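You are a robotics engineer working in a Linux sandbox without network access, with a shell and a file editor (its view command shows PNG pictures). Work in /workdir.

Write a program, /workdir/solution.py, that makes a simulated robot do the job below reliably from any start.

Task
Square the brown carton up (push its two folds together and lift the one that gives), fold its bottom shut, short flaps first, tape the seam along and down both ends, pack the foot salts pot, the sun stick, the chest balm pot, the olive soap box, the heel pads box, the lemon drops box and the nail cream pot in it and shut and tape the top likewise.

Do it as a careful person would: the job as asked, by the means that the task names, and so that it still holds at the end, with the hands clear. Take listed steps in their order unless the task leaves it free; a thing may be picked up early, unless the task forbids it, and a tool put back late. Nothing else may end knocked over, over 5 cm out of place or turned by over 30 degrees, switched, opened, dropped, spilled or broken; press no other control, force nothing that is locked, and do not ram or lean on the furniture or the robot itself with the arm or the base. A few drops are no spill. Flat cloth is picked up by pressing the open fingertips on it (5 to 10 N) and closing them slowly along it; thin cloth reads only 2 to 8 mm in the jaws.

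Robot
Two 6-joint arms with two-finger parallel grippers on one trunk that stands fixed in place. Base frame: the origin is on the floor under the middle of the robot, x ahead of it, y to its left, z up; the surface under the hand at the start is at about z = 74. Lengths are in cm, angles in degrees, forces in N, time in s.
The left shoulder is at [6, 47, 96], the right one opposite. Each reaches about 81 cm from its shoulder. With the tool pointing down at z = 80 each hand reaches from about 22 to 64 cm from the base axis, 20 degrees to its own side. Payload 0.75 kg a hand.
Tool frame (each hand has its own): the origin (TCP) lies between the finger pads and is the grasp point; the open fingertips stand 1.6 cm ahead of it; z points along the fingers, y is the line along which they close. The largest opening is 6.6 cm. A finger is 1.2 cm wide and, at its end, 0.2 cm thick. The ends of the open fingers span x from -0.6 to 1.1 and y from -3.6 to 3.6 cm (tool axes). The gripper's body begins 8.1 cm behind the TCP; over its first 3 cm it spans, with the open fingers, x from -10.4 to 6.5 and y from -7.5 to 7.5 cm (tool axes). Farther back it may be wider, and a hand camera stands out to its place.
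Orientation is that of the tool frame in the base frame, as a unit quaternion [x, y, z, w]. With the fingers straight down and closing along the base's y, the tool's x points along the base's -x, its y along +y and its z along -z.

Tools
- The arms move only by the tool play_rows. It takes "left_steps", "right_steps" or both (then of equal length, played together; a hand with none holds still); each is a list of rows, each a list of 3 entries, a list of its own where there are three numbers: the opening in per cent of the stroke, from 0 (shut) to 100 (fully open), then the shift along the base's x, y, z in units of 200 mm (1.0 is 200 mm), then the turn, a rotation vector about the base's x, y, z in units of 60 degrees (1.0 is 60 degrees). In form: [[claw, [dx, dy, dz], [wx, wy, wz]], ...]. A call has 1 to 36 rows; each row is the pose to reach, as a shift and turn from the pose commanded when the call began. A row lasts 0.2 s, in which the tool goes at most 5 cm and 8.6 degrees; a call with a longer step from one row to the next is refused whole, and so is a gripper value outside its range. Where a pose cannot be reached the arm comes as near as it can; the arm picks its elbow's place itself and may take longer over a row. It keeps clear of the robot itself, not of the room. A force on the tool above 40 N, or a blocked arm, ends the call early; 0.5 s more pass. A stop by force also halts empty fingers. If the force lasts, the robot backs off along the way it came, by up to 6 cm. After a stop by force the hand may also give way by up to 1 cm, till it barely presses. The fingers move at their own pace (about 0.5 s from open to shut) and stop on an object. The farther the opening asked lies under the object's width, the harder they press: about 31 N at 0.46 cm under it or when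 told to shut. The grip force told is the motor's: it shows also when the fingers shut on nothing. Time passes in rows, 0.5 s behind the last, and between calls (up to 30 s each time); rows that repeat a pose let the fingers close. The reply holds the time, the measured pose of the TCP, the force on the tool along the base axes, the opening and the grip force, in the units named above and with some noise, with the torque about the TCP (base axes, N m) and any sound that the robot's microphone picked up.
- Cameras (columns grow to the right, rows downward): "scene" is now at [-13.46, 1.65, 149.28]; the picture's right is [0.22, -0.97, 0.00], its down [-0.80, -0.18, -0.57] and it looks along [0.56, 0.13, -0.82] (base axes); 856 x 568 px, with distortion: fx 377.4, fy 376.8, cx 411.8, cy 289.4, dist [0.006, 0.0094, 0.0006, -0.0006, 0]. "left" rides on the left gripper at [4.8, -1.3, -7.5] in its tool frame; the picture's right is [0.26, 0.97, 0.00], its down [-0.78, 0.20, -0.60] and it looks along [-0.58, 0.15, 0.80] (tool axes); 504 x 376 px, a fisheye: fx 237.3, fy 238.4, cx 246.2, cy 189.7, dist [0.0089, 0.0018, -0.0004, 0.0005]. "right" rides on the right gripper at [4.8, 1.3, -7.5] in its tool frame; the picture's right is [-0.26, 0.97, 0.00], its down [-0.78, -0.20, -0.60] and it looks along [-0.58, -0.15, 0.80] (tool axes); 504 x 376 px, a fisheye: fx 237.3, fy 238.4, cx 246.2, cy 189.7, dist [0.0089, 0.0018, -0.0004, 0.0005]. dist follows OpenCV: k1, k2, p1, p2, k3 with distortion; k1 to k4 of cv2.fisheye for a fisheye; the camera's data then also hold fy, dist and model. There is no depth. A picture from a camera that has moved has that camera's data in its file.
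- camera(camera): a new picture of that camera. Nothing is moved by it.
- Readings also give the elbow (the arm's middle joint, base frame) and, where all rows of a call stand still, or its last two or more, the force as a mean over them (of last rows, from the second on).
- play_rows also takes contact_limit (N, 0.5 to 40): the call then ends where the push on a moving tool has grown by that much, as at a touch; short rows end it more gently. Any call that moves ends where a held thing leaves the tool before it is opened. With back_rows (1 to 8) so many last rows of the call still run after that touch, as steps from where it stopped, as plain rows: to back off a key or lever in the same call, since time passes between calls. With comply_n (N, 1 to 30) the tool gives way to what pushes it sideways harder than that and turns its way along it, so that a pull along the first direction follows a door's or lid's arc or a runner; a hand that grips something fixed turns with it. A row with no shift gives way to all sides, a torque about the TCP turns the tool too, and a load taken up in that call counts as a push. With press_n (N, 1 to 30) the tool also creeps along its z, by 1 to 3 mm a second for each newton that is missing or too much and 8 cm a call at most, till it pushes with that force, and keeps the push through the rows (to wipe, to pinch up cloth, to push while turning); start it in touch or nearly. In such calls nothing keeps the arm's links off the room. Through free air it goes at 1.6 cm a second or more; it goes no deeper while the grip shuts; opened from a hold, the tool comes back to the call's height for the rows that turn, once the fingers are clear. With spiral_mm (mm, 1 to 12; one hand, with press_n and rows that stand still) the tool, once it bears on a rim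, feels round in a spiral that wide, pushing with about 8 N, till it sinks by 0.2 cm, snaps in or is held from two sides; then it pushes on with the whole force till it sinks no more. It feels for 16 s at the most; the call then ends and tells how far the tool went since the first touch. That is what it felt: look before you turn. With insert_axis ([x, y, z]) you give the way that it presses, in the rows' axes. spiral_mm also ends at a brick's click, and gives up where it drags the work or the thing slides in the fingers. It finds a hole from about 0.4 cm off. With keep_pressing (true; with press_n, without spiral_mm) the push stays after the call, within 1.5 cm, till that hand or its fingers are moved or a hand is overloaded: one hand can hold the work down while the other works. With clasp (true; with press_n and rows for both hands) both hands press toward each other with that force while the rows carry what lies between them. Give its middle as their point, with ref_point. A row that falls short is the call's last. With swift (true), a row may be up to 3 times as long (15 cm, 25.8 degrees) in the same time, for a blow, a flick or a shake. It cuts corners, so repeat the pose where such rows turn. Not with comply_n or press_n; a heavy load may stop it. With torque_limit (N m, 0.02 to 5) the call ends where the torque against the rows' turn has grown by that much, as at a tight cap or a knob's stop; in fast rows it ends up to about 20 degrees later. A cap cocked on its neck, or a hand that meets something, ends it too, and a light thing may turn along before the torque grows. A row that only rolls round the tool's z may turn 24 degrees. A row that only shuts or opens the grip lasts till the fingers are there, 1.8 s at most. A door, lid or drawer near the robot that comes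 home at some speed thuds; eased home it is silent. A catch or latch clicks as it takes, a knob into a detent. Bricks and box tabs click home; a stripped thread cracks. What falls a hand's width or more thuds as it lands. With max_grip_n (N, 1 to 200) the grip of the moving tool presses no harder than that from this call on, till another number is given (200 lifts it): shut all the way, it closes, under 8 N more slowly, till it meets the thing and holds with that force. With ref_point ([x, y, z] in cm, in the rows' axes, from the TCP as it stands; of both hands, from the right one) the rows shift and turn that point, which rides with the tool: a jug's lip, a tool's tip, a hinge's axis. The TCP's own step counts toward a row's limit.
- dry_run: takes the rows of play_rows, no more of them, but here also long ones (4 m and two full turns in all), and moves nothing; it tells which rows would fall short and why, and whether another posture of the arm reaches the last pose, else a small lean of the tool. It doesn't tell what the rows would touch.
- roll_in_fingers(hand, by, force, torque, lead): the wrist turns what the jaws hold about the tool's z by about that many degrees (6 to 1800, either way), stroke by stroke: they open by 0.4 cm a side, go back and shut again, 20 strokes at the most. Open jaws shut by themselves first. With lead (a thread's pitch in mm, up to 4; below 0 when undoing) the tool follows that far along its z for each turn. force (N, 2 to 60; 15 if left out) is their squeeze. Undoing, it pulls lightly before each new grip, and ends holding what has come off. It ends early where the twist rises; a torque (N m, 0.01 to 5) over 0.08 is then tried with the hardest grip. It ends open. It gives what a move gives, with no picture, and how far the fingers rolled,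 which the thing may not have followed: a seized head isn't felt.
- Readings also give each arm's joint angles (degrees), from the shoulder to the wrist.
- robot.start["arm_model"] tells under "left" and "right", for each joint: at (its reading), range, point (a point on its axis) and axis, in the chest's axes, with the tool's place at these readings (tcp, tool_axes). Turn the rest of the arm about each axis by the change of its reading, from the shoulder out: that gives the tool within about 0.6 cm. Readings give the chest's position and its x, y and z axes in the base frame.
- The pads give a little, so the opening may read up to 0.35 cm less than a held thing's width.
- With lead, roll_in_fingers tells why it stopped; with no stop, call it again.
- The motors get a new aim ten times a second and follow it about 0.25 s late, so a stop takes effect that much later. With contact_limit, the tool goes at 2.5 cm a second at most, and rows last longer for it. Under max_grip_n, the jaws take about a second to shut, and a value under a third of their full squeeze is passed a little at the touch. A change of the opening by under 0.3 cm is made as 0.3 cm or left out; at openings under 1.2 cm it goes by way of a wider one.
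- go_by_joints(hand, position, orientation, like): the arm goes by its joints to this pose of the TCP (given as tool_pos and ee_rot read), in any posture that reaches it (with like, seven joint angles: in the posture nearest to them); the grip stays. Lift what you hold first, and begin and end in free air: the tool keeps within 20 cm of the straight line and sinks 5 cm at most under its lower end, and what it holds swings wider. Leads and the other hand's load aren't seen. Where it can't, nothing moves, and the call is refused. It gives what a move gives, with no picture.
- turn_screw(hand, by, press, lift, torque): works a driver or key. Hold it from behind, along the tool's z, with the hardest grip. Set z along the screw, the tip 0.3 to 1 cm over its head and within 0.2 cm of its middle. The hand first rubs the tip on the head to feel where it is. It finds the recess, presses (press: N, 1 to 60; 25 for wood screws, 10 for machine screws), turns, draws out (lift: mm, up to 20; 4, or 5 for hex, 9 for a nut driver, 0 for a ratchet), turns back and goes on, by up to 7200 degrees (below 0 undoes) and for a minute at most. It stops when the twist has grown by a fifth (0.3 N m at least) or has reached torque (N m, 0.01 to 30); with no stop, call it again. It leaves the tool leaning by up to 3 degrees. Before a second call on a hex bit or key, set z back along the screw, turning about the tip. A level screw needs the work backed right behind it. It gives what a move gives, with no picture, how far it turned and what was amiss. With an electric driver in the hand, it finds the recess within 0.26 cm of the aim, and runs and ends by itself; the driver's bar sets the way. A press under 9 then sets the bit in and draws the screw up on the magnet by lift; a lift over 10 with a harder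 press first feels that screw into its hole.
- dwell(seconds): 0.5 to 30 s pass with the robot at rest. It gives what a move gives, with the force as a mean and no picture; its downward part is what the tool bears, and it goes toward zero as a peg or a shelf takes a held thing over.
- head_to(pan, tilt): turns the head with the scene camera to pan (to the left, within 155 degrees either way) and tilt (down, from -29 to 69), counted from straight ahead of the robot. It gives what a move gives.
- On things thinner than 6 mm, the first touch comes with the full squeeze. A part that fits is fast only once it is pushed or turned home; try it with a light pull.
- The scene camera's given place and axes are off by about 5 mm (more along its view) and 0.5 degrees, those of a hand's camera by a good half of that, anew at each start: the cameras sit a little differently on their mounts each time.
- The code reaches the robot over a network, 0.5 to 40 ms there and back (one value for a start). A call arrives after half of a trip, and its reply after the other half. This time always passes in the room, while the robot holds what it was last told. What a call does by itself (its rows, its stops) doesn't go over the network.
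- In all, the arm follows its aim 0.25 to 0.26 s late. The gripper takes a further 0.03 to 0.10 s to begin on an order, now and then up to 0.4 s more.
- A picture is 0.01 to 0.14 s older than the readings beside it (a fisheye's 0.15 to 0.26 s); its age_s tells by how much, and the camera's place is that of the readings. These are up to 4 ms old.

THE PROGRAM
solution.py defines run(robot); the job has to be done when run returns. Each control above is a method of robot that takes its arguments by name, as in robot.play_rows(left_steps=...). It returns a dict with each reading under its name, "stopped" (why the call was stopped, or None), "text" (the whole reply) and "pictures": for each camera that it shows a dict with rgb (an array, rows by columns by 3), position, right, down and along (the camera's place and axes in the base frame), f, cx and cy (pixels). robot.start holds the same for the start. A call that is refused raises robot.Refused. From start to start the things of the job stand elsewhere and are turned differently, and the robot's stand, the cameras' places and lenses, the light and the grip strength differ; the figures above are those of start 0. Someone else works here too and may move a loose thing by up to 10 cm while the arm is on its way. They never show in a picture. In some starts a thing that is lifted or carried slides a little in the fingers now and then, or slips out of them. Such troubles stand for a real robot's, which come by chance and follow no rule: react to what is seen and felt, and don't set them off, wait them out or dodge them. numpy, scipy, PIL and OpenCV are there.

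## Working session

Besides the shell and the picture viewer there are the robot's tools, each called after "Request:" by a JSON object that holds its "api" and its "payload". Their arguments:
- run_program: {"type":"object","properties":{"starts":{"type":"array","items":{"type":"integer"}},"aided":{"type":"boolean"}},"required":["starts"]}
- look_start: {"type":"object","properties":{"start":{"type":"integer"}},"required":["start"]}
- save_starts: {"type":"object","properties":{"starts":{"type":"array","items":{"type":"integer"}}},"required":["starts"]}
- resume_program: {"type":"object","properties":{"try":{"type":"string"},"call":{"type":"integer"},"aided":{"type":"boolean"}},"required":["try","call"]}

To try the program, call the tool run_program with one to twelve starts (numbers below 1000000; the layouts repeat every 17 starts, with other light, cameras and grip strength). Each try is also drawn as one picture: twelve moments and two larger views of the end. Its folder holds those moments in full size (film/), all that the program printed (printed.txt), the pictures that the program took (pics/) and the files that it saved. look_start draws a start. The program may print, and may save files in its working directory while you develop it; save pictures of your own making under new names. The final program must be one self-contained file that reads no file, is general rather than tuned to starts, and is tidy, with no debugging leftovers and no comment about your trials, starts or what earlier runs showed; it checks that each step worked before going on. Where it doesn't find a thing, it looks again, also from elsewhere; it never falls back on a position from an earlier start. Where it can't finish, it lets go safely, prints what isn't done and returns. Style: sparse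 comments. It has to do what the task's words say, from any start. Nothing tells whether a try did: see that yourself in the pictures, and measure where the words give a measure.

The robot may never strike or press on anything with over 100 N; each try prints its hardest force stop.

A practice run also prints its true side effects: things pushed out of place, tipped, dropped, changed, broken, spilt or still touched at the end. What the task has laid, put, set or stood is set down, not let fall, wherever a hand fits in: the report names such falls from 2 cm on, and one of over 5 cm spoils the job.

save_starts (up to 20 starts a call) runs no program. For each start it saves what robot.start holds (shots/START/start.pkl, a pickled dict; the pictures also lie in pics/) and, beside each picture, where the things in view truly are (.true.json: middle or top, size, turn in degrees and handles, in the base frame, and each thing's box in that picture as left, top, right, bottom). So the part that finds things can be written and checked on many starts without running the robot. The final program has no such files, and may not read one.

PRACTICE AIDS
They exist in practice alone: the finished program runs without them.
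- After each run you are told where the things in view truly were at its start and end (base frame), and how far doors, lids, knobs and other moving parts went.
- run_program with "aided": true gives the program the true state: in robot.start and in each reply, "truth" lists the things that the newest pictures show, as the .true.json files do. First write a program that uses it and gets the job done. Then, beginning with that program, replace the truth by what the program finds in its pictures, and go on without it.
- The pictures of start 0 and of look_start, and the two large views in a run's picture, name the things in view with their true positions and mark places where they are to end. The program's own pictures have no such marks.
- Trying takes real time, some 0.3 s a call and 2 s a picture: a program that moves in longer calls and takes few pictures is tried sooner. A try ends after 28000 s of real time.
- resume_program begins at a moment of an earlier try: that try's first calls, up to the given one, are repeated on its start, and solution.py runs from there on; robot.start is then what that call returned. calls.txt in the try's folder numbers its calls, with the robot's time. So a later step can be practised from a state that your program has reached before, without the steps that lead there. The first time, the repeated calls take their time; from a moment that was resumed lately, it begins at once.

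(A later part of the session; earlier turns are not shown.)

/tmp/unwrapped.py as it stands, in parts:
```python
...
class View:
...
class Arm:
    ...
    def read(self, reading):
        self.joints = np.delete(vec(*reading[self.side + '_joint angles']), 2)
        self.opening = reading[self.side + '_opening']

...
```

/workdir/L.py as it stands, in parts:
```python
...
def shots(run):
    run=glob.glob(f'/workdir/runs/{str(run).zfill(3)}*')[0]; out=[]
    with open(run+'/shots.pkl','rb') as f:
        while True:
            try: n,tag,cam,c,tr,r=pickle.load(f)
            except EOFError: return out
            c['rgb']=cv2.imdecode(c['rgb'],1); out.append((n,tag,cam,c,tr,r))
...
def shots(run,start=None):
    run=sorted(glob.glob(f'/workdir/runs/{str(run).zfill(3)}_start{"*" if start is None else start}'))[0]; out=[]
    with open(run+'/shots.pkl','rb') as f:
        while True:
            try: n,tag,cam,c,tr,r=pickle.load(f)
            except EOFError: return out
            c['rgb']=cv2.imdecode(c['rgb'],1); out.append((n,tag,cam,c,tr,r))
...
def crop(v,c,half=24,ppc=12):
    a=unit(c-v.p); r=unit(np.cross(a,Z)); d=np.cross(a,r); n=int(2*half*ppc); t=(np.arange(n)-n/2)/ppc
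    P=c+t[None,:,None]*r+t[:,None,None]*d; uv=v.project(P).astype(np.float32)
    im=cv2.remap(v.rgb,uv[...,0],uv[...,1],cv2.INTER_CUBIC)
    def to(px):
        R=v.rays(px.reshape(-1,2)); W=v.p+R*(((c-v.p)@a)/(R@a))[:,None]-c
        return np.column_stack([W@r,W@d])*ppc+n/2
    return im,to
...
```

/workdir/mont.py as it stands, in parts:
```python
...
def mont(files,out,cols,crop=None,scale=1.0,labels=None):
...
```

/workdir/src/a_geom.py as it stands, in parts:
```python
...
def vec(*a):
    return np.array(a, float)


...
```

Request:
{"api": "run_program", "payload": {"starts": [0,1,2,3,5,7,8,11], "aided": true}}

```text
start 0: the program ran to its end; ended at 1215 s after 599 calls; force stops 0; side effects: none; picture: runs/150_start0/film.png
truly, at the start (base frame, cm): brown carton middle [42.1, 3.8, 75.1], turned -90.0 degrees; foot salts pot middle [58.0, 31.0, 78.6], turned 7.0 degrees; brown carton inside top [37.6, 3.8, 82.7], turned -90.0 degrees; sun stick middle [66.0, -32.1, 75.7], turned -95.0 degrees; chest balm pot middle [47.1, 28.7, 77.0], turned 162.0 degrees; olive soap box middle [39.6, 19.2, 78.6], turned -70.0 degrees; heel pads box middle [57.5, -9.6, 78.4], turned -106.0 degrees; lemon drops box middle [42.0, -31.5, 77.9], turned 17.0 degrees; nail cream pot middle [34.1, 29.8, 77.4], turned 127.0 degrees; brown carton back bottom flap middle [33.2, -11.2, 76.0], turned to 0.0 degrees (shut 90.0, open 0.0); brown carton back wall middle [42.1, -11.2, 76.0], turned to 178.0 degrees (shut 90.0, open 0.0); packing board middle [42.1, -3.7, 74.4], turned -90.0 degrees; brown carton front bottom flap middle [33.2, 3.8, 75.1], turned to 0.0 degrees (shut 90.0, open 0.0); brown carton left bottom flap middle [33.6, 7.3,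 75.7], turned to 0.0 degrees (shut 90.0, open 0.0); brown carton back top flap middle [50.9, -11.2, 76.0], turned to 0.0 degrees (shut 90.0, open 0.0); brown carton left wall middle [42.1, 7.3, 75.7], turned to 2.0 degrees (shut 90.0, open 0.0)
truly, at the end (base frame, cm): brown carton middle [25.9, -17.0, 87.5], turned -54.0 degrees; foot salts pot middle [52.7, 37.6, 78.6], turned 96.0 degrees; brown carton inside top [32.2, -12.5, 92.0], turned -54.0 degrees; sun stick middle [52.4, -55.4, 77.9], turned 143.0 degrees; chest balm pot middle [44.9, 38.1, 77.0], turned -97.0 degrees; olive soap box middle [32.8, 39.2, 78.6], turned -4.0 degrees; heel pads box middle [44.7, -55.5, 77.5], turned -180.0 degrees; lemon drops box middle [36.5, -55.3, 77.0], turned -90.0 degrees; nail cream pot middle [53.3, 47.4, 76.5], turned -8.0 degrees; brown carton right bottom flap middle [36.5, -18.5, 92.4], turned to 87.1 degrees (shut 90.0, open 0.0); brown carton front bottom flap middle [28.4, -15.3, 95.0], turned to 51.9 degrees (shut 90.0, open 0.0); brown carton right wall middle [38.7, -21.6, 87.5], turned to 89.9 degrees (shut 90.0, open 0.0); brown carton back bottom flap middle [36.0, -9.8, 95.0], turned to 51.9 degrees (shut 90.0, open 0.0); brown carton right top flap middle [38.7, -21.6, 79.1], turned to -0.0 degrees (shut 90.0, open 0.0); brown carton front top flap middle [26.0, -17.0, 78.7], turned to 0.2 degrees (shut 90.0, open 0.0); brown carton left bottom flap middle [27.8, -6.5, 92.4], turned to 87.1 degrees (shut 90.0, open 0.0)
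truly, parts that move: brown carton back bottom flap turns from 90 (shut) to 0 (open) degrees: 0 at the start, -9.1 to 90.3 on the way, 51.9 at the end; brown carton back wall turns from 90 (shut) to 0 (open) degrees: 178 at the start, 45 to 178 on the way, 90.1 at the end; brown carton front bottom flap turns from 90 (shut) to 0 (open) degrees: 0 at the start, -2.4 to 90.3 on the way, 51.9 at the end; brown carton left bottom flap turns from 90 (shut) to 0 (open) degrees: 0 at the start, 0 to 111.5 on the way, 87.1 at the end; brown carton back top flap turns from 90 (shut) to 0 (open) degrees: 0 at the start, 0 to 1.4 on the way, 1.4 at the end; brown carton left wall turns from 90 (shut) to 0 (open) degrees: 2 at the start, 2 to 96.2 on the way, 89.9 at the end; brown carton left top flap turns from 90 (shut) to 0 (open) degrees: 0 at the start, 0 to 0 on the way, -0 at the end; brown carton front top flap turns from 90 (shut) to 0 (open) degrees: 0 at the start, -2.9 to 0.6 on the way, 0.2 at the end
Once more: the nail cream pot is not where it was.
Once more: the tape gun slipped.
Once more: the tape gun does not lie in its place.
Once more: the tape gun does not lie in its place.
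FAILED 4 Failed('the tape gun does not lie in its place') ['do', 'seal', 'stow_gun']
stage 4 call 599 cpu 273

start 1: the program ran to its end; ended at 1058 s after 586 calls; force stops 0; side effects: pk gun is still touched; picture: runs/150_start1/film.png
truly, at the start (base frame, cm): foot salts pot middle [54.0, 7.9, 78.6], turned 25.0 degrees; brown carton inside top [33.0, 6.0, 82.7], turned -90.0 degrees; sun stick middle [52.0, -22.6, 78.8], turned -163.0 degrees; chest balm pot middle [62.3, 28.5, 76.1], turned -100.0 degrees; olive soap box middle [37.2, 33.1, 78.6], turned 13.0 degrees; heel pads box middle [65.8, -28.4, 77.5], turned 111.0 degrees; lemon drops box middle [29.6, -23.6, 77.9], turned 28.0 degrees; nail cream pot middle [40.5, 25.3, 77.4], turned 8.0 degrees; brown carton back bottom flap middle [28.6, -9.0, 76.0], turned to 0.0 degrees (shut 90.0, open 0.0); brown carton back wall middle [37.5, -9.0, 76.0], turned to 178.0 degrees (shut 90.0, open 0.0); brown carton left bottom flap middle [29.0, 9.5, 75.7], turned to 0.0 degrees (shut 90.0, open 0.0); brown carton left wall middle [37.5, 9.5, 75.7], turned to 2.0 degrees (shut 90.0, open 0.0); brown carton front bottom flap middle [28.6, 6.0, 75.1], turned to 0.0 degrees (shut 90.0, open 0.0); packing board middle [37.5, -1.5, 74.4], turned -90.0 degrees; brown carton back top flap middle [46.4, -9.0, 76.0], turned to 0.0 degrees (shut 90.0, open 0.0); brown carton left top flap middle [46.0, 9.5, 75.7], turned to 0.0 degrees (shut 90.0, open 0.0)
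truly, at the end (base frame, cm): brown carton middle [30.3, -17.8, 87.5], turned -47.0 degrees; foot salts pot middle [43.0, 40.7, 78.6], turned -80.0 degrees; brown carton inside top [35.9, -12.6, 92.0], turned -47.0 degrees; sun stick middle [42.7, -53.2, 77.9], turned 122.0 degrees; chest balm pot middle [50.7, 40.5, 77.0], turned -41.0 degrees; olive soap box middle [26.9, 40.5, 78.6], turned -178.0 degrees; heel pads box middle [50.6, -53.3, 77.5], turned 91.0 degrees; lemon drops box middle [34.6, -53.3, 77.0], turned -90.0 degrees; nail cream pot middle [34.9, 40.6, 77.4], turned 68.0 degrees; brown carton front bottom flap middle [32.5, -15.8, 95.0], turned to 51.7 degrees (shut 90.0, open 0.0); red tape gun middle [25.5, -30.4, 81.6], turned -40.0 degrees; brown carton right bottom flap middle [40.9, -18.0, 92.4], turned to 87.1 degrees (shut 90.0, open 0.0); brown carton right wall middle [43.5, -20.8, 87.5], turned to 89.9 degrees (shut 90.0, open 0.0); brown carton back bottom flap middle [39.3, -9.4, 95.0], turned to 51.6 degrees (shut 90.0, open 0.0); brown carton right top flap middle [43.5, -20.8, 79.1], turned to -0.0 degrees (shut 90.0, open 0.0); brown carton left bottom flap middle [30.9, -7.2, 92.4], turned to 87.1 degrees (shut 90.0, open 0.0)
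truly, parts that move: brown carton back bottom flap turns from 90 (shut) to 0 (open) degrees: 0 at the start, -8.3 to 90.3 on the way, 51.6 at the end; brown carton back wall turns from 90 (shut) to 0 (open) degrees: 178 at the start, 45 to 178 on the way, 90.1 at the end; brown carton left bottom flap turns from 90 (shut) to 0 (open) degrees: 0 at the start, 0 to 111.6 on the way, 87.1 at the end; brown carton left wall turns from 90 (shut) to 0 (open) degrees: 2 at the start, 2 to 95.9 on the way, 89.9 at the end; brown carton front bottom flap turns from 90 (shut) to 0 (open) degrees: 0 at the start, -2.5 to 90.1 on the way, 51.7 at the end; brown carton back top flap turns from 90 (shut) to 0 (open) degrees: 0 at the start, 0 to 1.3 on the way, 1.3 at the end; brown carton left top flap turns from 90 (shut) to 0 (open) degrees: 0 at the start, 0 to 0 on the way, -0 at the end; brown carton front top flap turns from 90 (shut) to 0 (open) degrees: 0 at the start, -2.6 to 1.1 on the way, -0.2 at the end
Once more: the tape gun slipped.
Once more: the tape gun does not lie in its place.
Once more: the tape gun does not lie in its place.
FAILED 4 Failed('the tape gun does not lie in its place') ['do', 'seal', 'stow_gun']
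stage 4 call 586 cpu 68

start 2: the program ran to its end; ended at 901 s after 547 calls; force stops 0; side effects: none; picture: runs/150_start2/film.png
truly, at the start (base frame, cm): foot salts pot middle [58.5, 2.2, 77.9], turned 83.0 degrees; brown carton inside top [33.0, 1.0, 82.7], turned -90.0 degrees; sun stick middle [53.9, -34.2, 78.8], turned -14.0 degrees; chest balm pot middle [51.5, 26.4, 77.0], turned 97.0 degrees; olive soap box middle [30.3, 26.1, 78.6], turned 143.0 degrees; heel pads box middle [57.8, -24.8, 77.2], turned -108.0 degrees; lemon drops box middle [27.2, -32.7, 77.9], turned -98.0 degrees; nail cream pot middle [37.4, 28.8, 77.4], turned -21.0 degrees; brown carton back wall middle [37.5, -14.0, 76.0], turned to 178.0 degrees (shut 90.0, open 0.0); brown carton back bottom flap middle [28.6, -14.0, 76.0], turned to 0.0 degrees (shut 90.0, open 0.0); packing board middle [37.5, -6.5, 74.4], turned -90.0 degrees; brown carton back top flap middle [46.4, -14.0, 76.0], turned to 0.0 degrees (shut 90.0, open 0.0); brown carton front bottom flap middle [28.6, 1.0, 75.1], turned to 0.0 degrees (shut 90.0, open 0.0); brown carton left wall middle [37.5, 4.5, 75.7], turned to 2.0 degrees (shut 90.0, open 0.0); brown carton left bottom flap middle [29.0, 4.5, 75.7], turned to 0.0 degrees (shut 90.0, open 0.0); brown carton front top flap middle [46.4, 1.0, 75.1], turned to 0.0 degrees (shut 90.0, open 0.0)
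truly, at the end (base frame, cm): brown carton middle [30.3, -18.2, 87.5], turned -47.0 degrees; foot salts pot middle [50.4, 35.6, 78.6], turned -84.0 degrees; brown carton inside top [35.9, -12.9, 92.0], turned -47.0 degrees; sun stick middle [50.7, -57.9, 77.9], turned -103.0 degrees; chest balm pot middle [51.5, 26.5, 77.0], turned 97.0 degrees; olive soap box middle [34.6, 35.3, 78.6], turned 180.0 degrees; heel pads box middle [26.1, -57.9, 77.5], turned 90.0 degrees; lemon drops box middle [42.6, -57.8, 77.0], turned 180.0 degrees; nail cream pot middle [42.3, 35.3, 77.4], turned 129.0 degrees; brown carton right bottom flap middle [40.9, -18.3, 92.2], turned to 90.0 degrees (shut 90.0, open 0.0); brown carton front bottom flap middle [33.0, -15.6, 92.6], turned to 90.3 degrees (shut 90.0, open 0.0); brown carton right wall middle [43.5, -21.0, 87.5], turned to 90.2 degrees (shut 90.0, open 0.0); brown carton back bottom flap middle [38.6, -10.2, 92.6], turned to 90.3 degrees (shut 90.0, open 0.0); brown carton left bottom flap middle [30.8, -7.5, 92.2], turned to 90.0 degrees (shut 90.0, open 0.0); brown carton front top flap middle [30.3, -18.2, 78.7], turned to 0.5 degrees (shut 90.0, open 0.0); brown carton right top flap middle [43.5, -21.1, 79.1], turned to -0.0 degrees (shut 90.0, open 0.0)
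truly, parts that move: brown carton back wall turns from 90 (shut) to 0 (open) degrees: 178 at the start, 45 to 178 on the way, 89.8 at the end; brown carton back bottom flap turns from 90 (shut) to 0 (open) degrees: 0 at the start, -9 to 90.3 on the way, 90.3 at the end; brown carton back top flap turns from 90 (shut) to 0 (open) degrees: 0 at the start, 0 to 1.4 on the way, 1.4 at the end; brown carton front bottom flap turns from 90 (shut) to 0 (open) degrees: 0 at the start, -1.4 to 90.3 on the way, 90.3 at the end; brown carton left wall turns from 90 (shut) to 0 (open) degrees: 2 at the start, 2 to 99.7 on the way, 90.2 at the end; brown carton left bottom flap turns from 90 (shut) to 0 (open) degrees: 0 at the start, 0 to 111.4 on the way, 90 at the end; brown carton front top flap turns from 90 (shut) to 0 (open) degrees: 0 at the start, -2.2 to 1.4 on the way, 0.5 at the end; brown carton left top flap turns from 90 (shut) to 0 (open) degrees: 0 at the start, 0 to 0 on the way, -0 at the end
STOP 80 stopped in row 6 (left hand): the held thing left the tool; the commanded pose is now the 
Once more: the foot salts pot slipped.
Once more: the lemon drops box is not where it was.
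Once more: the tape gun slipped.
Once more: the right arm has no room at the gun handle.
Once more: the right arm has no room at the gun handle.
Once more: the right arm has no room at the gun handle.
Once more: the right arm has no room at the gun handle.
FAILED 5 Failed('the right arm has no room at the gun handle') ['do', 'stow_gun', 'nudge_gun', 'nudging_way', 'roomiest']
stage 5 call 547 cpu 120

start 3: the program ran to its end; ended at 810 s after 518 calls; force stops 0; side effects: none; picture: runs/150_start3/film.png
truly, at the start (base frame, cm): foot salts pot middle [63.8, 16.5, 77.7], turned -75.0 degrees; brown carton inside top [36.1, 1.3, 82.7], turned -88.0 degrees; sun stick middle [45.9, -31.3, 78.8], turned -70.0 degrees; chest balm pot middle [45.6, 22.1, 77.0], turned -33.0 degrees; olive soap box middle [37.2, 29.0, 78.6], turned -160.0 degrees; heel pads box middle [58.2, -21.8, 78.4], turned 118.0 degrees; lemon drops box middle [31.8, -27.7, 77.9], turned 34.0 degrees; nail cream pot middle [31.4, 22.3, 77.4], turned 12.0 degrees; brown carton back bottom flap middle [32.2, -13.8, 76.0], turned to 0.0 degrees (shut 90.0, open 0.0); brown carton back wall middle [41.1, -13.5, 76.0], turned to 178.0 degrees (shut 90.0, open 0.0); packing board middle [40.8, -6.1, 74.4], turned -88.0 degrees; brown carton front bottom flap middle [31.7, 1.2, 75.1], turned to 0.0 degrees (shut 90.0, open 0.0); brown carton back top flap middle [50.0, -13.3, 76.0], turned to 0.0 degrees (shut 90.0, open 0.0); brown carton left bottom flap middle [32.0, 4.7, 75.7], turned to 0.0 degrees (shut 90.0, open 0.0); brown carton left wall middle [40.5, 4.9, 75.7], turned to 2.0 degrees (shut 90.0, open 0.0); brown carton front top flap middle [49.5, 1.7, 75.1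], turned to 0.0 degrees (shut 90.0, open 0.0)
truly, at the end (base frame, cm): brown carton middle [29.8, -18.6, 87.5], turned -49.0 degrees; foot salts pot middle [52.6, 36.3, 78.6], turned -15.0 degrees; brown carton inside top [35.6, -13.5, 92.0], turned -49.0 degrees; sun stick middle [45.7, -57.6, 77.9], turned -159.0 degrees; chest balm pot middle [44.2, 35.9, 77.0], turned 72.0 degrees; olive soap box middle [36.4, 35.8, 78.6], turned 0.0 degrees; heel pads box middle [53.9, -57.4, 77.5], turned -2.0 degrees; lemon drops box middle [37.5, -57.7, 77.0], turned 0.0 degrees; nail cream pot middle [28.3, 35.5, 77.4], turned 161.0 degrees; brown carton right bottom flap middle [40.5, -19.1, 92.2], turned to 90.0 degrees (shut 90.0, open 0.0); brown carton front bottom flap middle [32.7, -16.1, 92.6], turned to 90.2 degrees (shut 90.0, open 0.0); brown carton right wall middle [43.0, -21.9, 87.5], turned to 89.8 degrees (shut 90.0, open 0.0); brown carton back bottom flap middle [38.5, -11.0, 92.6], turned to 90.3 degrees (shut 90.0, open 0.0); brown carton right top flap middle [43.0, -21.9, 79.1], turned to 0.0 degrees (shut 90.0, open 0.0); brown carton left bottom flap middle [30.7, -8.0, 92.2], turned to 90.0 degrees (shut 90.0, open 0.0); brown carton front top flap middle [29.9, -18.6, 78.7], turned to 1.0 degrees (shut 90.0, open 0.0)
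truly, parts that move: brown carton back bottom flap turns from 90 (shut) to 0 (open) degrees: 0 at the start, -8.9 to 90.3 on the way, 90.3 at the end; brown carton back wall turns from 90 (shut) to 0 (open) degrees: 178 at the start, 45 to 178 on the way, 90.2 at the end; brown carton front bottom flap turns from 90 (shut) to 0 (open) degrees: 0 at the start, -2.3 to 90.3 on the way, 90.2 at the end; brown carton back top flap turns from 90 (shut) to 0 (open) degrees: 0 at the start, 0 to 0.8 on the way, 0.8 at the end; brown carton left bottom flap turns from 90 (shut) to 0 (open) degrees: 0 at the start, 0 to 111.8 on the way, 90 at the end; brown carton left wall turns from 90 (shut) to 0 (open) degrees: 2 at the start, 2 to 96.8 on the way, 89.8 at the end; brown carton front top flap turns from 90 (shut) to 0 (open) degrees: 0 at the start, -2.9 to 3.9 on the way, 1 at the end; brown carton left top flap turns from 90 (shut) to 0 (open) degrees: 0 at the start, 0 to 0 on the way, -0 at the end
Once more: the foot salts pot is not where it was.
Once more: the tape gun slipped.
Once more: the right arm has no room at the gun handle.
Once more: the right arm has no room at the gun handle.
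FAILED 4 Failed('the right arm has no room at the gun handle') ['do', 'seal', 'stow_gun', 'nudge_gun', 'nudging_way', 'roomiest']
stage 4 call 518 cpu 95

start 5: the program ran to its end; ended at 1615 s after 1032 calls; force stops 0; side effects: none; picture: runs/150_start5/film.png
truly, at the start (base frame, cm): brown carton middle [41.3, 10.5, 75.1], turned -89.0 degrees; foot salts pot middle [55.7, 35.1, 78.6], turned -176.0 degrees; brown carton inside top [36.8, 10.4, 82.7], turned -89.0 degrees; sun stick middle [57.9, -1.1, 78.8], turned 156.0 degrees; chest balm pot middle [57.7, 21.5, 77.0], turned 74.0 degrees; olive soap box middle [32.0, 35.4, 78.6], turned -146.0 degrees; heel pads box middle [51.1, -19.1, 78.4], turned -47.0 degrees; lemon drops box middle [41.5, -21.5, 77.9], turned 69.0 degrees; nail cream pot middle [43.6, 31.5, 77.4], turned 128.0 degrees; brown carton back bottom flap middle [32.7, -4.6, 76.0], turned to 0.0 degrees (shut 90.0, open 0.0); brown carton back wall middle [41.6, -4.5, 76.0], turned to 178.0 degrees (shut 90.0, open 0.0); packing board middle [41.5, 3.0, 74.4], turned -89.0 degrees; brown carton back top flap middle [50.5, -4.3, 76.0], turned to 0.0 degrees (shut 90.0, open 0.0); brown carton front bottom flap middle [32.4, 10.3, 75.1], turned to 0.0 degrees (shut 90.0, open 0.0); brown carton left bottom flap middle [32.7, 13.9, 75.7], turned to 0.0 degrees (shut 90.0, open 0.0); brown carton left wall middle [41.2, 14.0, 75.7], turned to 2.0 degrees (shut 90.0, open 0.0)
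truly, at the end (base frame, cm): brown carton middle [46.1, -2.6, 80.1], turned -46.0 degrees; red tape gun middle [47.9, -26.3, 80.0], turned -177.0 degrees; brown carton back top flap middle [37.9, -10.8, 85.2], turned to 90.2 degrees (shut 90.0, open 0.0); brown carton right top flap middle [45.7, -13.4, 84.8], turned to 89.9 degrees (shut 90.0, open 0.0); brown carton back wall middle [35.2, -13.4, 80.1], turned to 90.8 degrees (shut 90.0, open 0.0); brown carton front top flap middle [43.4, -5.3, 85.2], turned to 90.3 degrees (shut 90.0, open 0.0); brown carton left top flap middle [35.6, -2.7, 84.8], turned to 89.9 degrees (shut 90.0, open 0.0)
truly, parts that move: brown carton back bottom flap turns from 90 (shut) to 0 (open) degrees: 0 at the start, -8.1 to 90.3 on the way, 90.1 at the end; brown carton back wall turns from 90 (shut) to 0 (open) degrees: 178 at the start, 45 to 178 on the way, 90.8 at the end; brown carton back top flap turns from 90 (shut) to 0 (open) degrees: 0 at the start, -103.6 to 90.3 on the way, 90.2 at the end; brown carton front bottom flap turns from 90 (shut) to 0 (open) degrees: 0 at the start, -2.3 to 90.3 on the way, 90 at the end; brown carton left bottom flap turns from 90 (shut) to 0 (open) degrees: 0 at the start, 0 to 111.6 on the way, 89.8 at the end; brown carton left wall turns from 90 (shut) to 0 (open) degrees: 2 at the start, 2 to 96.1 on the way, 89.2 at the end; brown carton left top flap turns from 90 (shut) to 0 (open) degrees: 0 at the start, 0 to 101.8 on the way, 89.9 at the end; brown carton front top flap turns from 90 (shut) to 0 (open) degrees: 0 at the start, -93.5 to 90.3 on the way, 90.3 at the end
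STOP 205 stopped in row 5 (right hand): the held thing left the tool; the commanded pose is now the
Once more: the lemon drops box slipped.
Once more: the tape gun slipped.
STOP 907 stopped in row 14 (right hand): the held thing left the tool; the commanded pose is now th
Once more: the tape gun slipped.
Once more: the tape gun is not where it was.
Once more: the tape gun is not where it was.
Once more: the tape gun is not where it was.
FAILED 9 Failed('the tape gun is not where it was') ['do', 'stow_gun', 'hoist_gun', 'grasp_gun']
stage 9 call 1032 cpu 92

start 7: the program ran to its end; ended at 1843 s after 1195 calls; force stops 2, the hardest at 40 N; side effects: pk carton front top is still touched; pk gun is still touched; picture: runs/150_start7/film.png
truly, at the start (base frame, cm): foot salts pot middle [47.0, 15.7, 78.6], turned 97.0 degrees; brown carton inside top [35.9, 0.4, 82.7], turned -88.0 degrees; sun stick middle [70.4, -29.2, 77.9], turned 131.0 degrees; chest balm pot middle [48.6, 28.5, 77.0], turned 85.0 degrees; olive soap box middle [33.9, 24.2, 78.6], turned -146.0 degrees; heel pads box middle [47.6, -27.4, 78.4], turned -174.0 degrees; lemon drops box middle [32.7, -30.1, 77.9], turned 178.0 degrees; nail cream pot middle [41.8, 26.6, 77.4], turned -167.0 degrees; brown carton left bottom flap middle [31.8, 3.8, 75.7], turned to 0.0 degrees (shut 90.0, open 0.0); brown carton left wall middle [40.3, 4.1, 75.7], turned to 2.0 degrees (shut 90.0, open 0.0); brown carton front bottom flap middle [31.5, 0.3, 75.1], turned to 0.0 degrees (shut 90.0, open 0.0); brown carton left top flap middle [48.8, 4.4, 75.7], turned to 0.0 degrees (shut 90.0, open 0.0); brown carton back bottom flap middle [32.0, -14.7, 76.0], turned to 0.0 degrees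 (shut 90.0, open 0.0); brown carton front top flap middle [49.3, 0.9, 75.1], turned to 0.0 degrees (shut 90.0, open 0.0); packing board middle [40.7, -6.9, 74.4], turned -88.0 degrees; brown carton back wall middle [40.9, -14.4, 76.0], turned to 178.0 degrees (shut 90.0, open 0.0)
truly, at the end (base frame, cm): brown carton middle [46.4, -5.8, 80.1], turned -48.0 degrees; lemon drops box middle [42.7, -17.6, 78.6], turned -5.0 degrees; brown carton front top flap middle [43.5, -8.3, 85.2], turned to 90.3 degrees (shut 90.0, open 0.0); red tape gun middle [23.6, 6.6, 87.1], turned -49.0 degrees; brown carton left top flap middle [35.7, -5.4, 84.8], turned to 90.0 degrees (shut 90.0, open 0.0); brown carton back top flap middle [37.7, -13.4, 85.2], turned to 90.3 degrees (shut 90.0, open 0.0); brown carton right top flap middle [45.5, -16.4, 84.8], turned to 90.0 degrees (shut 90.0, open 0.0); packing board middle [40.7, -6.9, 74.4], turned -88.0 degrees; brown carton left wall middle [33.2, -2.5, 80.1], turned to 90.1 degrees (shut 90.0, open 0.0); brown carton back wall middle [34.9, -16.0, 80.1], turned to 89.9 degrees (shut 90.0, open 0.0); carton leaflet middle [74.3, 1.9, 87.3], turned -80.0 degrees
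truly, parts that move: brown carton left bottom flap turns from 90 (shut) to 0 (open) degrees: 0 at the start, 0 to 111.1 on the way, 89.7 at the end; brown carton left wall turns from 90 (shut) to 0 (open) degrees: 2 at the start, 2 to 97.2 on the way, 90.1 at the end; brown carton front bottom flap turns from 90 (shut) to 0 (open) degrees: 0 at the start, -20.7 to 90.3 on the way, 90 at the end; brown carton left top flap turns from 90 (shut) to 0 (open) degrees: 0 at the start, 0 to 101.8 on the way, 90 at the end; brown carton back bottom flap turns from 90 (shut) to 0 (open) degrees: 0 at the start, -23.7 to 90.3 on the way, 90 at the end; brown carton front top flap turns from 90 (shut) to 0 (open) degrees: 0 at the start, -83.2 to 90.3 on the way, 90.3 at the end; brown carton back wall turns from 90 (shut) to 0 (open) degrees: 178 at the start, 45 to 178 on the way, 89.9 at the end; brown carton back top flap turns from 90 (shut) to 0 (open) degrees: 0 at the start, -98.7 to 90.3 on the way, 90.3 at the end
Once more: the tape gun slipped.
Once more: the hand missed the lemon drops box.
Once more: the left arm finds no way to [ 52.   0. 106.].
Once more: the left arm finds no way to [ 53.  -3. 106.].
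Once more: the left arm finds no way to [ 54.  -6. 106.].
STOP 1192 stopped in row 3 (right hand): the force on the tool passed its limit at 40 N (the reading
STOP 1194 stopped in row 3 (right hand): the force on the tool passed its limit at 40 N (the reading
FAILED 8 Failed('the tape gun was stopped') ['do', 'seal', 'lay_strip', 'roll', 'wg', 'with_gun']
stage 8 call 1195 cpu 101

start 8: the program ran to its end; ended at 1233 s after 603 calls; force stops 0; side effects: none; picture: runs/150_start8/film.png
truly, at the start (base frame, cm): foot salts pot middle [64.7, 23.3, 77.7], turned 23.0 degrees; brown carton inside top [36.6, 6.1, 82.7], turned -89.0 degrees; sun stick middle [55.3, -23.6, 78.8], turned -44.0 degrees; chest balm pot middle [57.1, 0.1, 77.0], turned -83.0 degrees; olive soap box middle [39.2, 20.6, 78.6], turned -152.0 degrees; heel pads box middle [66.7, -36.7, 77.5], turned 65.0 degrees; lemon drops box middle [29.4, -25.5, 77.9], turned 26.0 degrees; nail cream pot middle [37.3, 30.8, 77.4], turned 126.0 degrees; brown carton left bottom flap middle [32.5, 9.5, 75.7], turned to 0.0 degrees (shut 90.0, open 0.0); brown carton back bottom flap middle [32.5, -9.0, 76.0], turned to 0.0 degrees (shut 90.0, open 0.0); brown carton left wall middle [41.0, 9.7, 75.7], turned to 2.0 degrees (shut 90.0, open 0.0); brown carton front bottom flap middle [32.2, 6.0, 75.1], turned to 0.0 degrees (shut 90.0, open 0.0); brown carton back wall middle [41.3, -8.8, 76.0], turned to 178.0 degrees (shut 90.0, open 0.0); brown carton left top flap middle [49.5, 9.8, 75.7], turned to 0.0 degrees (shut 90.0, open 0.0); packing board middle [41.2, -1.3, 74.4], turned -89.0 degrees; brown carton back top flap middle [50.2, -8.7, 76.0], turned to 0.0 degrees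 (shut 90.0, open 0.0)
truly, at the end (base frame, cm): brown carton middle [26.5, -17.9, 87.5], turned -51.0 degrees; foot salts pot middle [51.0, 40.2, 78.6], turned 81.0 degrees; brown carton inside top [32.5, -13.1, 92.0], turned -51.0 degrees; sun stick middle [45.8, -53.0, 77.9], turned -135.0 degrees; chest balm pot middle [43.0, 40.6, 77.0], turned -71.0 degrees; olive soap box middle [35.0, 41.0, 78.6], turned -2.0 degrees; heel pads box middle [53.7, -52.7, 77.5], turned 1.0 degrees; lemon drops box middle [37.2, -53.0, 77.0], turned 0.0 degrees; nail cream pot middle [26.8, 40.9, 77.4], turned -146.0 degrees; brown carton right bottom flap middle [37.2, -18.8, 92.4], turned to 87.7 degrees (shut 90.0, open 0.0); brown carton front bottom flap middle [28.9, -16.0, 95.0], turned to 52.0 degrees (shut 90.0, open 0.0); brown carton right wall middle [39.6, -21.8, 87.5], turned to 89.2 degrees (shut 90.0, open 0.0); brown carton back bottom flap middle [36.2, -10.2, 94.9], turned to 52.3 degrees (shut 90.0, open 0.0); brown carton right top flap middle [39.6, -21.8, 79.1], turned to 0.0 degrees (shut 90.0, open 0.0); brown carton left bottom flap middle [27.9, -7.4, 92.4], turned to 87.7 degrees (shut 90.0, open 0.0); brown carton front top flap middle [26.6, -17.9, 78.7], turned to 0.5 degrees (shut 90.0, open 0.0)
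truly, parts that move: brown carton left bottom flap turns from 90 (shut) to 0 (open) degrees: 0 at the start, 0 to 111.6 on the way, 87.7 at the end; brown carton back bottom flap turns from 90 (shut) to 0 (open) degrees: 0 at the start, -14.4 to 90.3 on the way, 52.3 at the end; brown carton left wall turns from 90 (shut) to 0 (open) degrees: 2 at the start, 2 to 96.3 on the way, 89.1 at the end; brown carton front bottom flap turns from 90 (shut) to 0 (open) degrees: 0 at the start, -23 to 90 on the way, 52 at the end; brown carton back wall turns from 90 (shut) to 0 (open) degrees: 178 at the start, 45 to 178 on the way, 90.8 at the end; brown carton left top flap turns from 90 (shut) to 0 (open) degrees: 0 at the start, 0 to 0 on the way, -0 at the end; brown carton back top flap turns from 90 (shut) to 0 (open) degrees: 0 at the start, 0 to 1.4 on the way, 1.4 at the end; brown carton front top flap turns from 90 (shut) to 0 (open) degrees: 0 at the start, -3.3 to 1.3 on the way, 0.5 at the end
Once more: the tape gun slipped.
Once more: the tape gun does not lie in its place.
Once more: the tape gun does not lie in its place.
FAILED 4 Failed('the tape gun does not lie in its place') ['do', 'seal', 'stow_gun']
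stage 4 call 603 cpu 258

start 11: the program ran to its end; ended at 756 s after 506 calls; force stops 0; side effects: none; picture: runs/150_start11/film.png
truly, at the start (base frame, cm): brown carton middle [36.0, 4.5, 75.1], turned -89.0 degrees; foot salts pot middle [65.3, 24.2, 77.7], turned -146.0 degrees; brown carton inside top [31.6, 4.3, 82.7], turned -89.0 degrees; sun stick middle [45.9, -26.5, 78.8], turned 3.0 degrees; chest balm pot middle [41.8, 32.9, 77.0], turned -137.0 degrees; olive soap box middle [30.7, 31.7, 78.6], turned 161.0 degrees; heel pads box middle [59.6, -22.9, 75.4], turned 88.0 degrees; lemon drops box middle [26.0, -27.9, 77.9], turned -58.0 degrees; nail cream pot middle [36.2, 21.4, 77.4], turned -169.0 degrees; brown carton back wall middle [36.4, -10.5, 76.0], turned to 178.0 degrees (shut 90.0, open 0.0); brown carton back bottom flap middle [27.5, -10.7, 76.0], turned to 0.0 degrees (shut 90.0, open 0.0); brown carton back top flap middle [45.3, -10.3, 76.0], turned to 0.0 degrees (shut 90.0, open 0.0); packing board middle [36.2, -3.0, 74.4], turned -89.0 degrees; brown carton front bottom flap middle [27.1, 4.2, 75.1], turned to 0.0 degrees (shut 90.0, open 0.0); brown carton left wall middle [35.9, 8.0, 75.7], turned to 2.0 degrees (shut 90.0, open 0.0); brown carton left bottom flap middle [27.5, 7.8, 75.7], turned to 0.0 degrees (shut 90.0, open 0.0)
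truly, at the end (base frame, cm): 
truly, parts that move: brown carton back wall turns from 90 (shut) to 0 (open) degrees: 178 at the start, 178 to 178 on the way, 178 at the end; brown carton back bottom flap turns from 90 (shut) to 0 (open) degrees: 0 at the start, 0 to 0 on the way, 0 at the end; brown carton back top flap turns from 90 (shut) to 0 (open) degrees: 0 at the start, 0 to 0 on the way, 0 at the end; brown carton front bottom flap turns from 90 (shut) to 0 (open) degrees: 0 at the start, 0 to 0 on the way, 0 at the end; brown carton left wall turns from 90 (shut) to 0 (open) degrees: 2 at the start, 2 to 2 on the way, 2 at the end; brown carton left bottom flap turns from 90 (shut) to 0 (open) degrees: 0 at the start, 0 to 0 on the way, 0 at the end; brown carton left top flap turns from 90 (shut) to 0 (open) degrees: 0 at the start, 0 to 0 on the way, 0 at the end; brown carton front top flap turns from 90 (shut) to 0 (open) degrees: 0 at the start, 0 to 0 on the way, 0 at the end
Once more: the lemon drops box is not where it was.
Once more: the tape gun slipped.
Once more: the right arm has no room at the gun handle.
Once more: the right arm has no room at the gun handle.
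Once more: the right arm has no room at the gun handle.
FAILED 5 Failed('the right arm has no room at the gun handle') ['do', 'stow_gun', 'nudge_gun', 'nudging_way', 'roomiest']
stage 5 call 506 cpu 50
```

```bash
cd /workdir; for s in 0 1 2 3 5 7 8 11; do echo "--- $s"; grep -A400 -m1 DROP runs/150_start$s/log.txt | grep -E "DROP|^[0-9]+ gun " | sed 's/astray //' | awk '!/ 0\.[0-9][0-9] true/' | head -7; done
```

```text
--- 0
DROP 389 (46.6,-25.7,109.8)
427 gun (76.9,-49.1,77.8) (109,0,0) 5.67
435 gun (71.4,-48.5,77.8) (110,0,0) 4.55
444 gun (71.3,-48.1,77.8) (111,0,0) 4.49
453 gun (71.2,-47.7,77.8) (113,0,0) 4.45
461 gun (70.8,-47.6,77.8) (112,0,0) 4.38
470 gun (70.5,-47.5,77.8) (113,0,0) 4.30
--- 1
DROP 353 (34.1,-36.7,99.2)
394 gun (20.0,-25.8,82.5) (-42,-9,94) 3.46 true [18.6, -24.5, 84.4] [25.5, -30.4, 81.6] -40.0 90
404 gun (19.6,-25.6,82.9) (-41,-9,94) 3.56 true [18.6, -24.5, 84.4] [25.5, -30.4, 81.6] -40.0 90
414 gun (20.3,-26.2,82.9) (-42,-11,94) 3.47 true [18.6, -24.5, 84.4] [25.5, -30.4, 81.6] -40.0 90
424 gun (19.7,-25.7,82.8) (-41,4,94) 3.38 true [18.6, -24.5, 84.4] [25.5, -30.4, 81.6] -40.0 90
434 gun (20.0,-26.1,84.1) (-42,2,91) 3.36 true [18.6, -24.5, 84.4] [25.5, -30.4, 81.6] -40.0 90
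444 gun (20.2,-26.3,83.1) (-42,-8,91) 3.41 true [18.6, -24.5, 84.4] [25.5, -30.4, 81.6] -40.0 90
--- 2
DROP 430 (48.2,-27.1,111.9)
464 gun (71.3,-45.8,76.9) (138,-21,-83) 5.24 true [71.7, -46.3, 77.2] [64.4, -40.4, 78.9] 141.0 90
472 gun (73.4,-41.4,77.8) (118,0,0) 6.16
--- 3
DROP 414 (44.3,-31.7,106.6)
463 gun (51.9,-13.7,77.0) (-161,1,172) 5.98
--- 5
DROP 437 (40.3,-32.7,102.0)
471 gun (38.4,-30.2,90.6) (-59,49,-88) 2.98 true [37.7, -29.0, 91.7] [40.5, -33.0, 83.6] -55.0 90
478 gun (23.8,-36.5,77.8) (-18,0,0) 2.16 true [23.5, -36.4, 77.8] [32.9, -37.4, 77.8] -17.0 0
483 gun (23.8,-36.6,77.8) (-18,0,0) 2.15 true [23.5, -36.4, 77.8] [32.9, -37.4, 77.8] -17.0 0
DROP 901 (54.6,-24.6,105.7)
941 gun (57.2,-28.2,77.9) (-165,-25,-95) 5.72 true [57.7, -27.9, 77.4] [48.7, -30.0, 79.6] -166.0 90
948 gun (59.7,-23.2,77.8) (-177,0,0) 5.89 true [57.0, -24.8, 77.9] [47.9, -26.3, 80.0] -177.0 56
--- 7
DROP 388 (43.4,-33.4,104.9)
426 gun (29.1,-35.3,77.8) (-22,0,0) 2.09 true [28.6, -35.1, 77.8] [37.9, -36.8, 77.8] -21.0 0
431 gun (28.7,-35.3,77.8) (-23,0,0) 2.12 true [28.6, -35.1, 77.8] [37.9, -36.8, 77.8] -21.0 0
DROP 1060 (53.8,-24.8,102.7)
1082 gun (41.2,-48.2,77.8) (1,0,0) 1.33 true [40.7, -47.8, 77.8] [50.0, -45.9, 77.8] 1.0 0
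1109 gun (40.5,-48.0,77.8) (-1,0,0) 1.21 true [40.7, -47.8, 77.8] [50.0, -45.9, 77.8] 1.0 0
--- 8
DROP 388 (46.5,-28.5,109.0)
429 gun (75.8,-36.8,77.5) (165,-23,-81) 5.14 true [75.6, -37.1, 77.2] [66.5, -35.0, 78.9] 167.0 90
437 gun (76.4,-31.8,77.8) (148,0,0) 5.26
446 gun (75.3,-34.1,77.8) (138,0,0) 5.13
455 gun (75.0,-34.4,77.8) (138,0,0) 5.05
464 gun (74.8,-34.6,77.8) (137,0,0) 5.01
472 gun (74.5,-34.8,77.8) (137,0,0) 4.95
--- 11
DROP 404 (40.4,-32.0,105.9)
453 gun (54.3,-20.3,77.2) (-159,-16,-81) 5.85 true [29.2, -43.9, 77.8] [38.5, -42.0, 77.8] 1.0 0
```

```bash
cd /workdir && cat > sd.py <<'E'
# first scene picture after each forced drop
from L import *
import sys
run=sys.argv[1]; ims=[]; lab=[]
for d in sorted(glob.glob(f'runs/{run}_start*')):
    st=d.split('start')[1]
    if sys.argv[2:] and st not in sys.argv[2:]: continue
    S=shots(run,st)
    for n in re.findall(r'DROP (\d+)',open(d+'/log.txt').read()):
        s=[s for s in S if s[0]>int(n) and s[2]=='scene'][0]
        ims.append(Image.fromarray(crop(View(s[3]),vec(40,-22,80),30,6)[0])); lab.append(f'{st}:{s[0]}')
mont(ims,'v/a.png',4,labels=lab)
E
python sd.py 150
```

```text
(no output)
```

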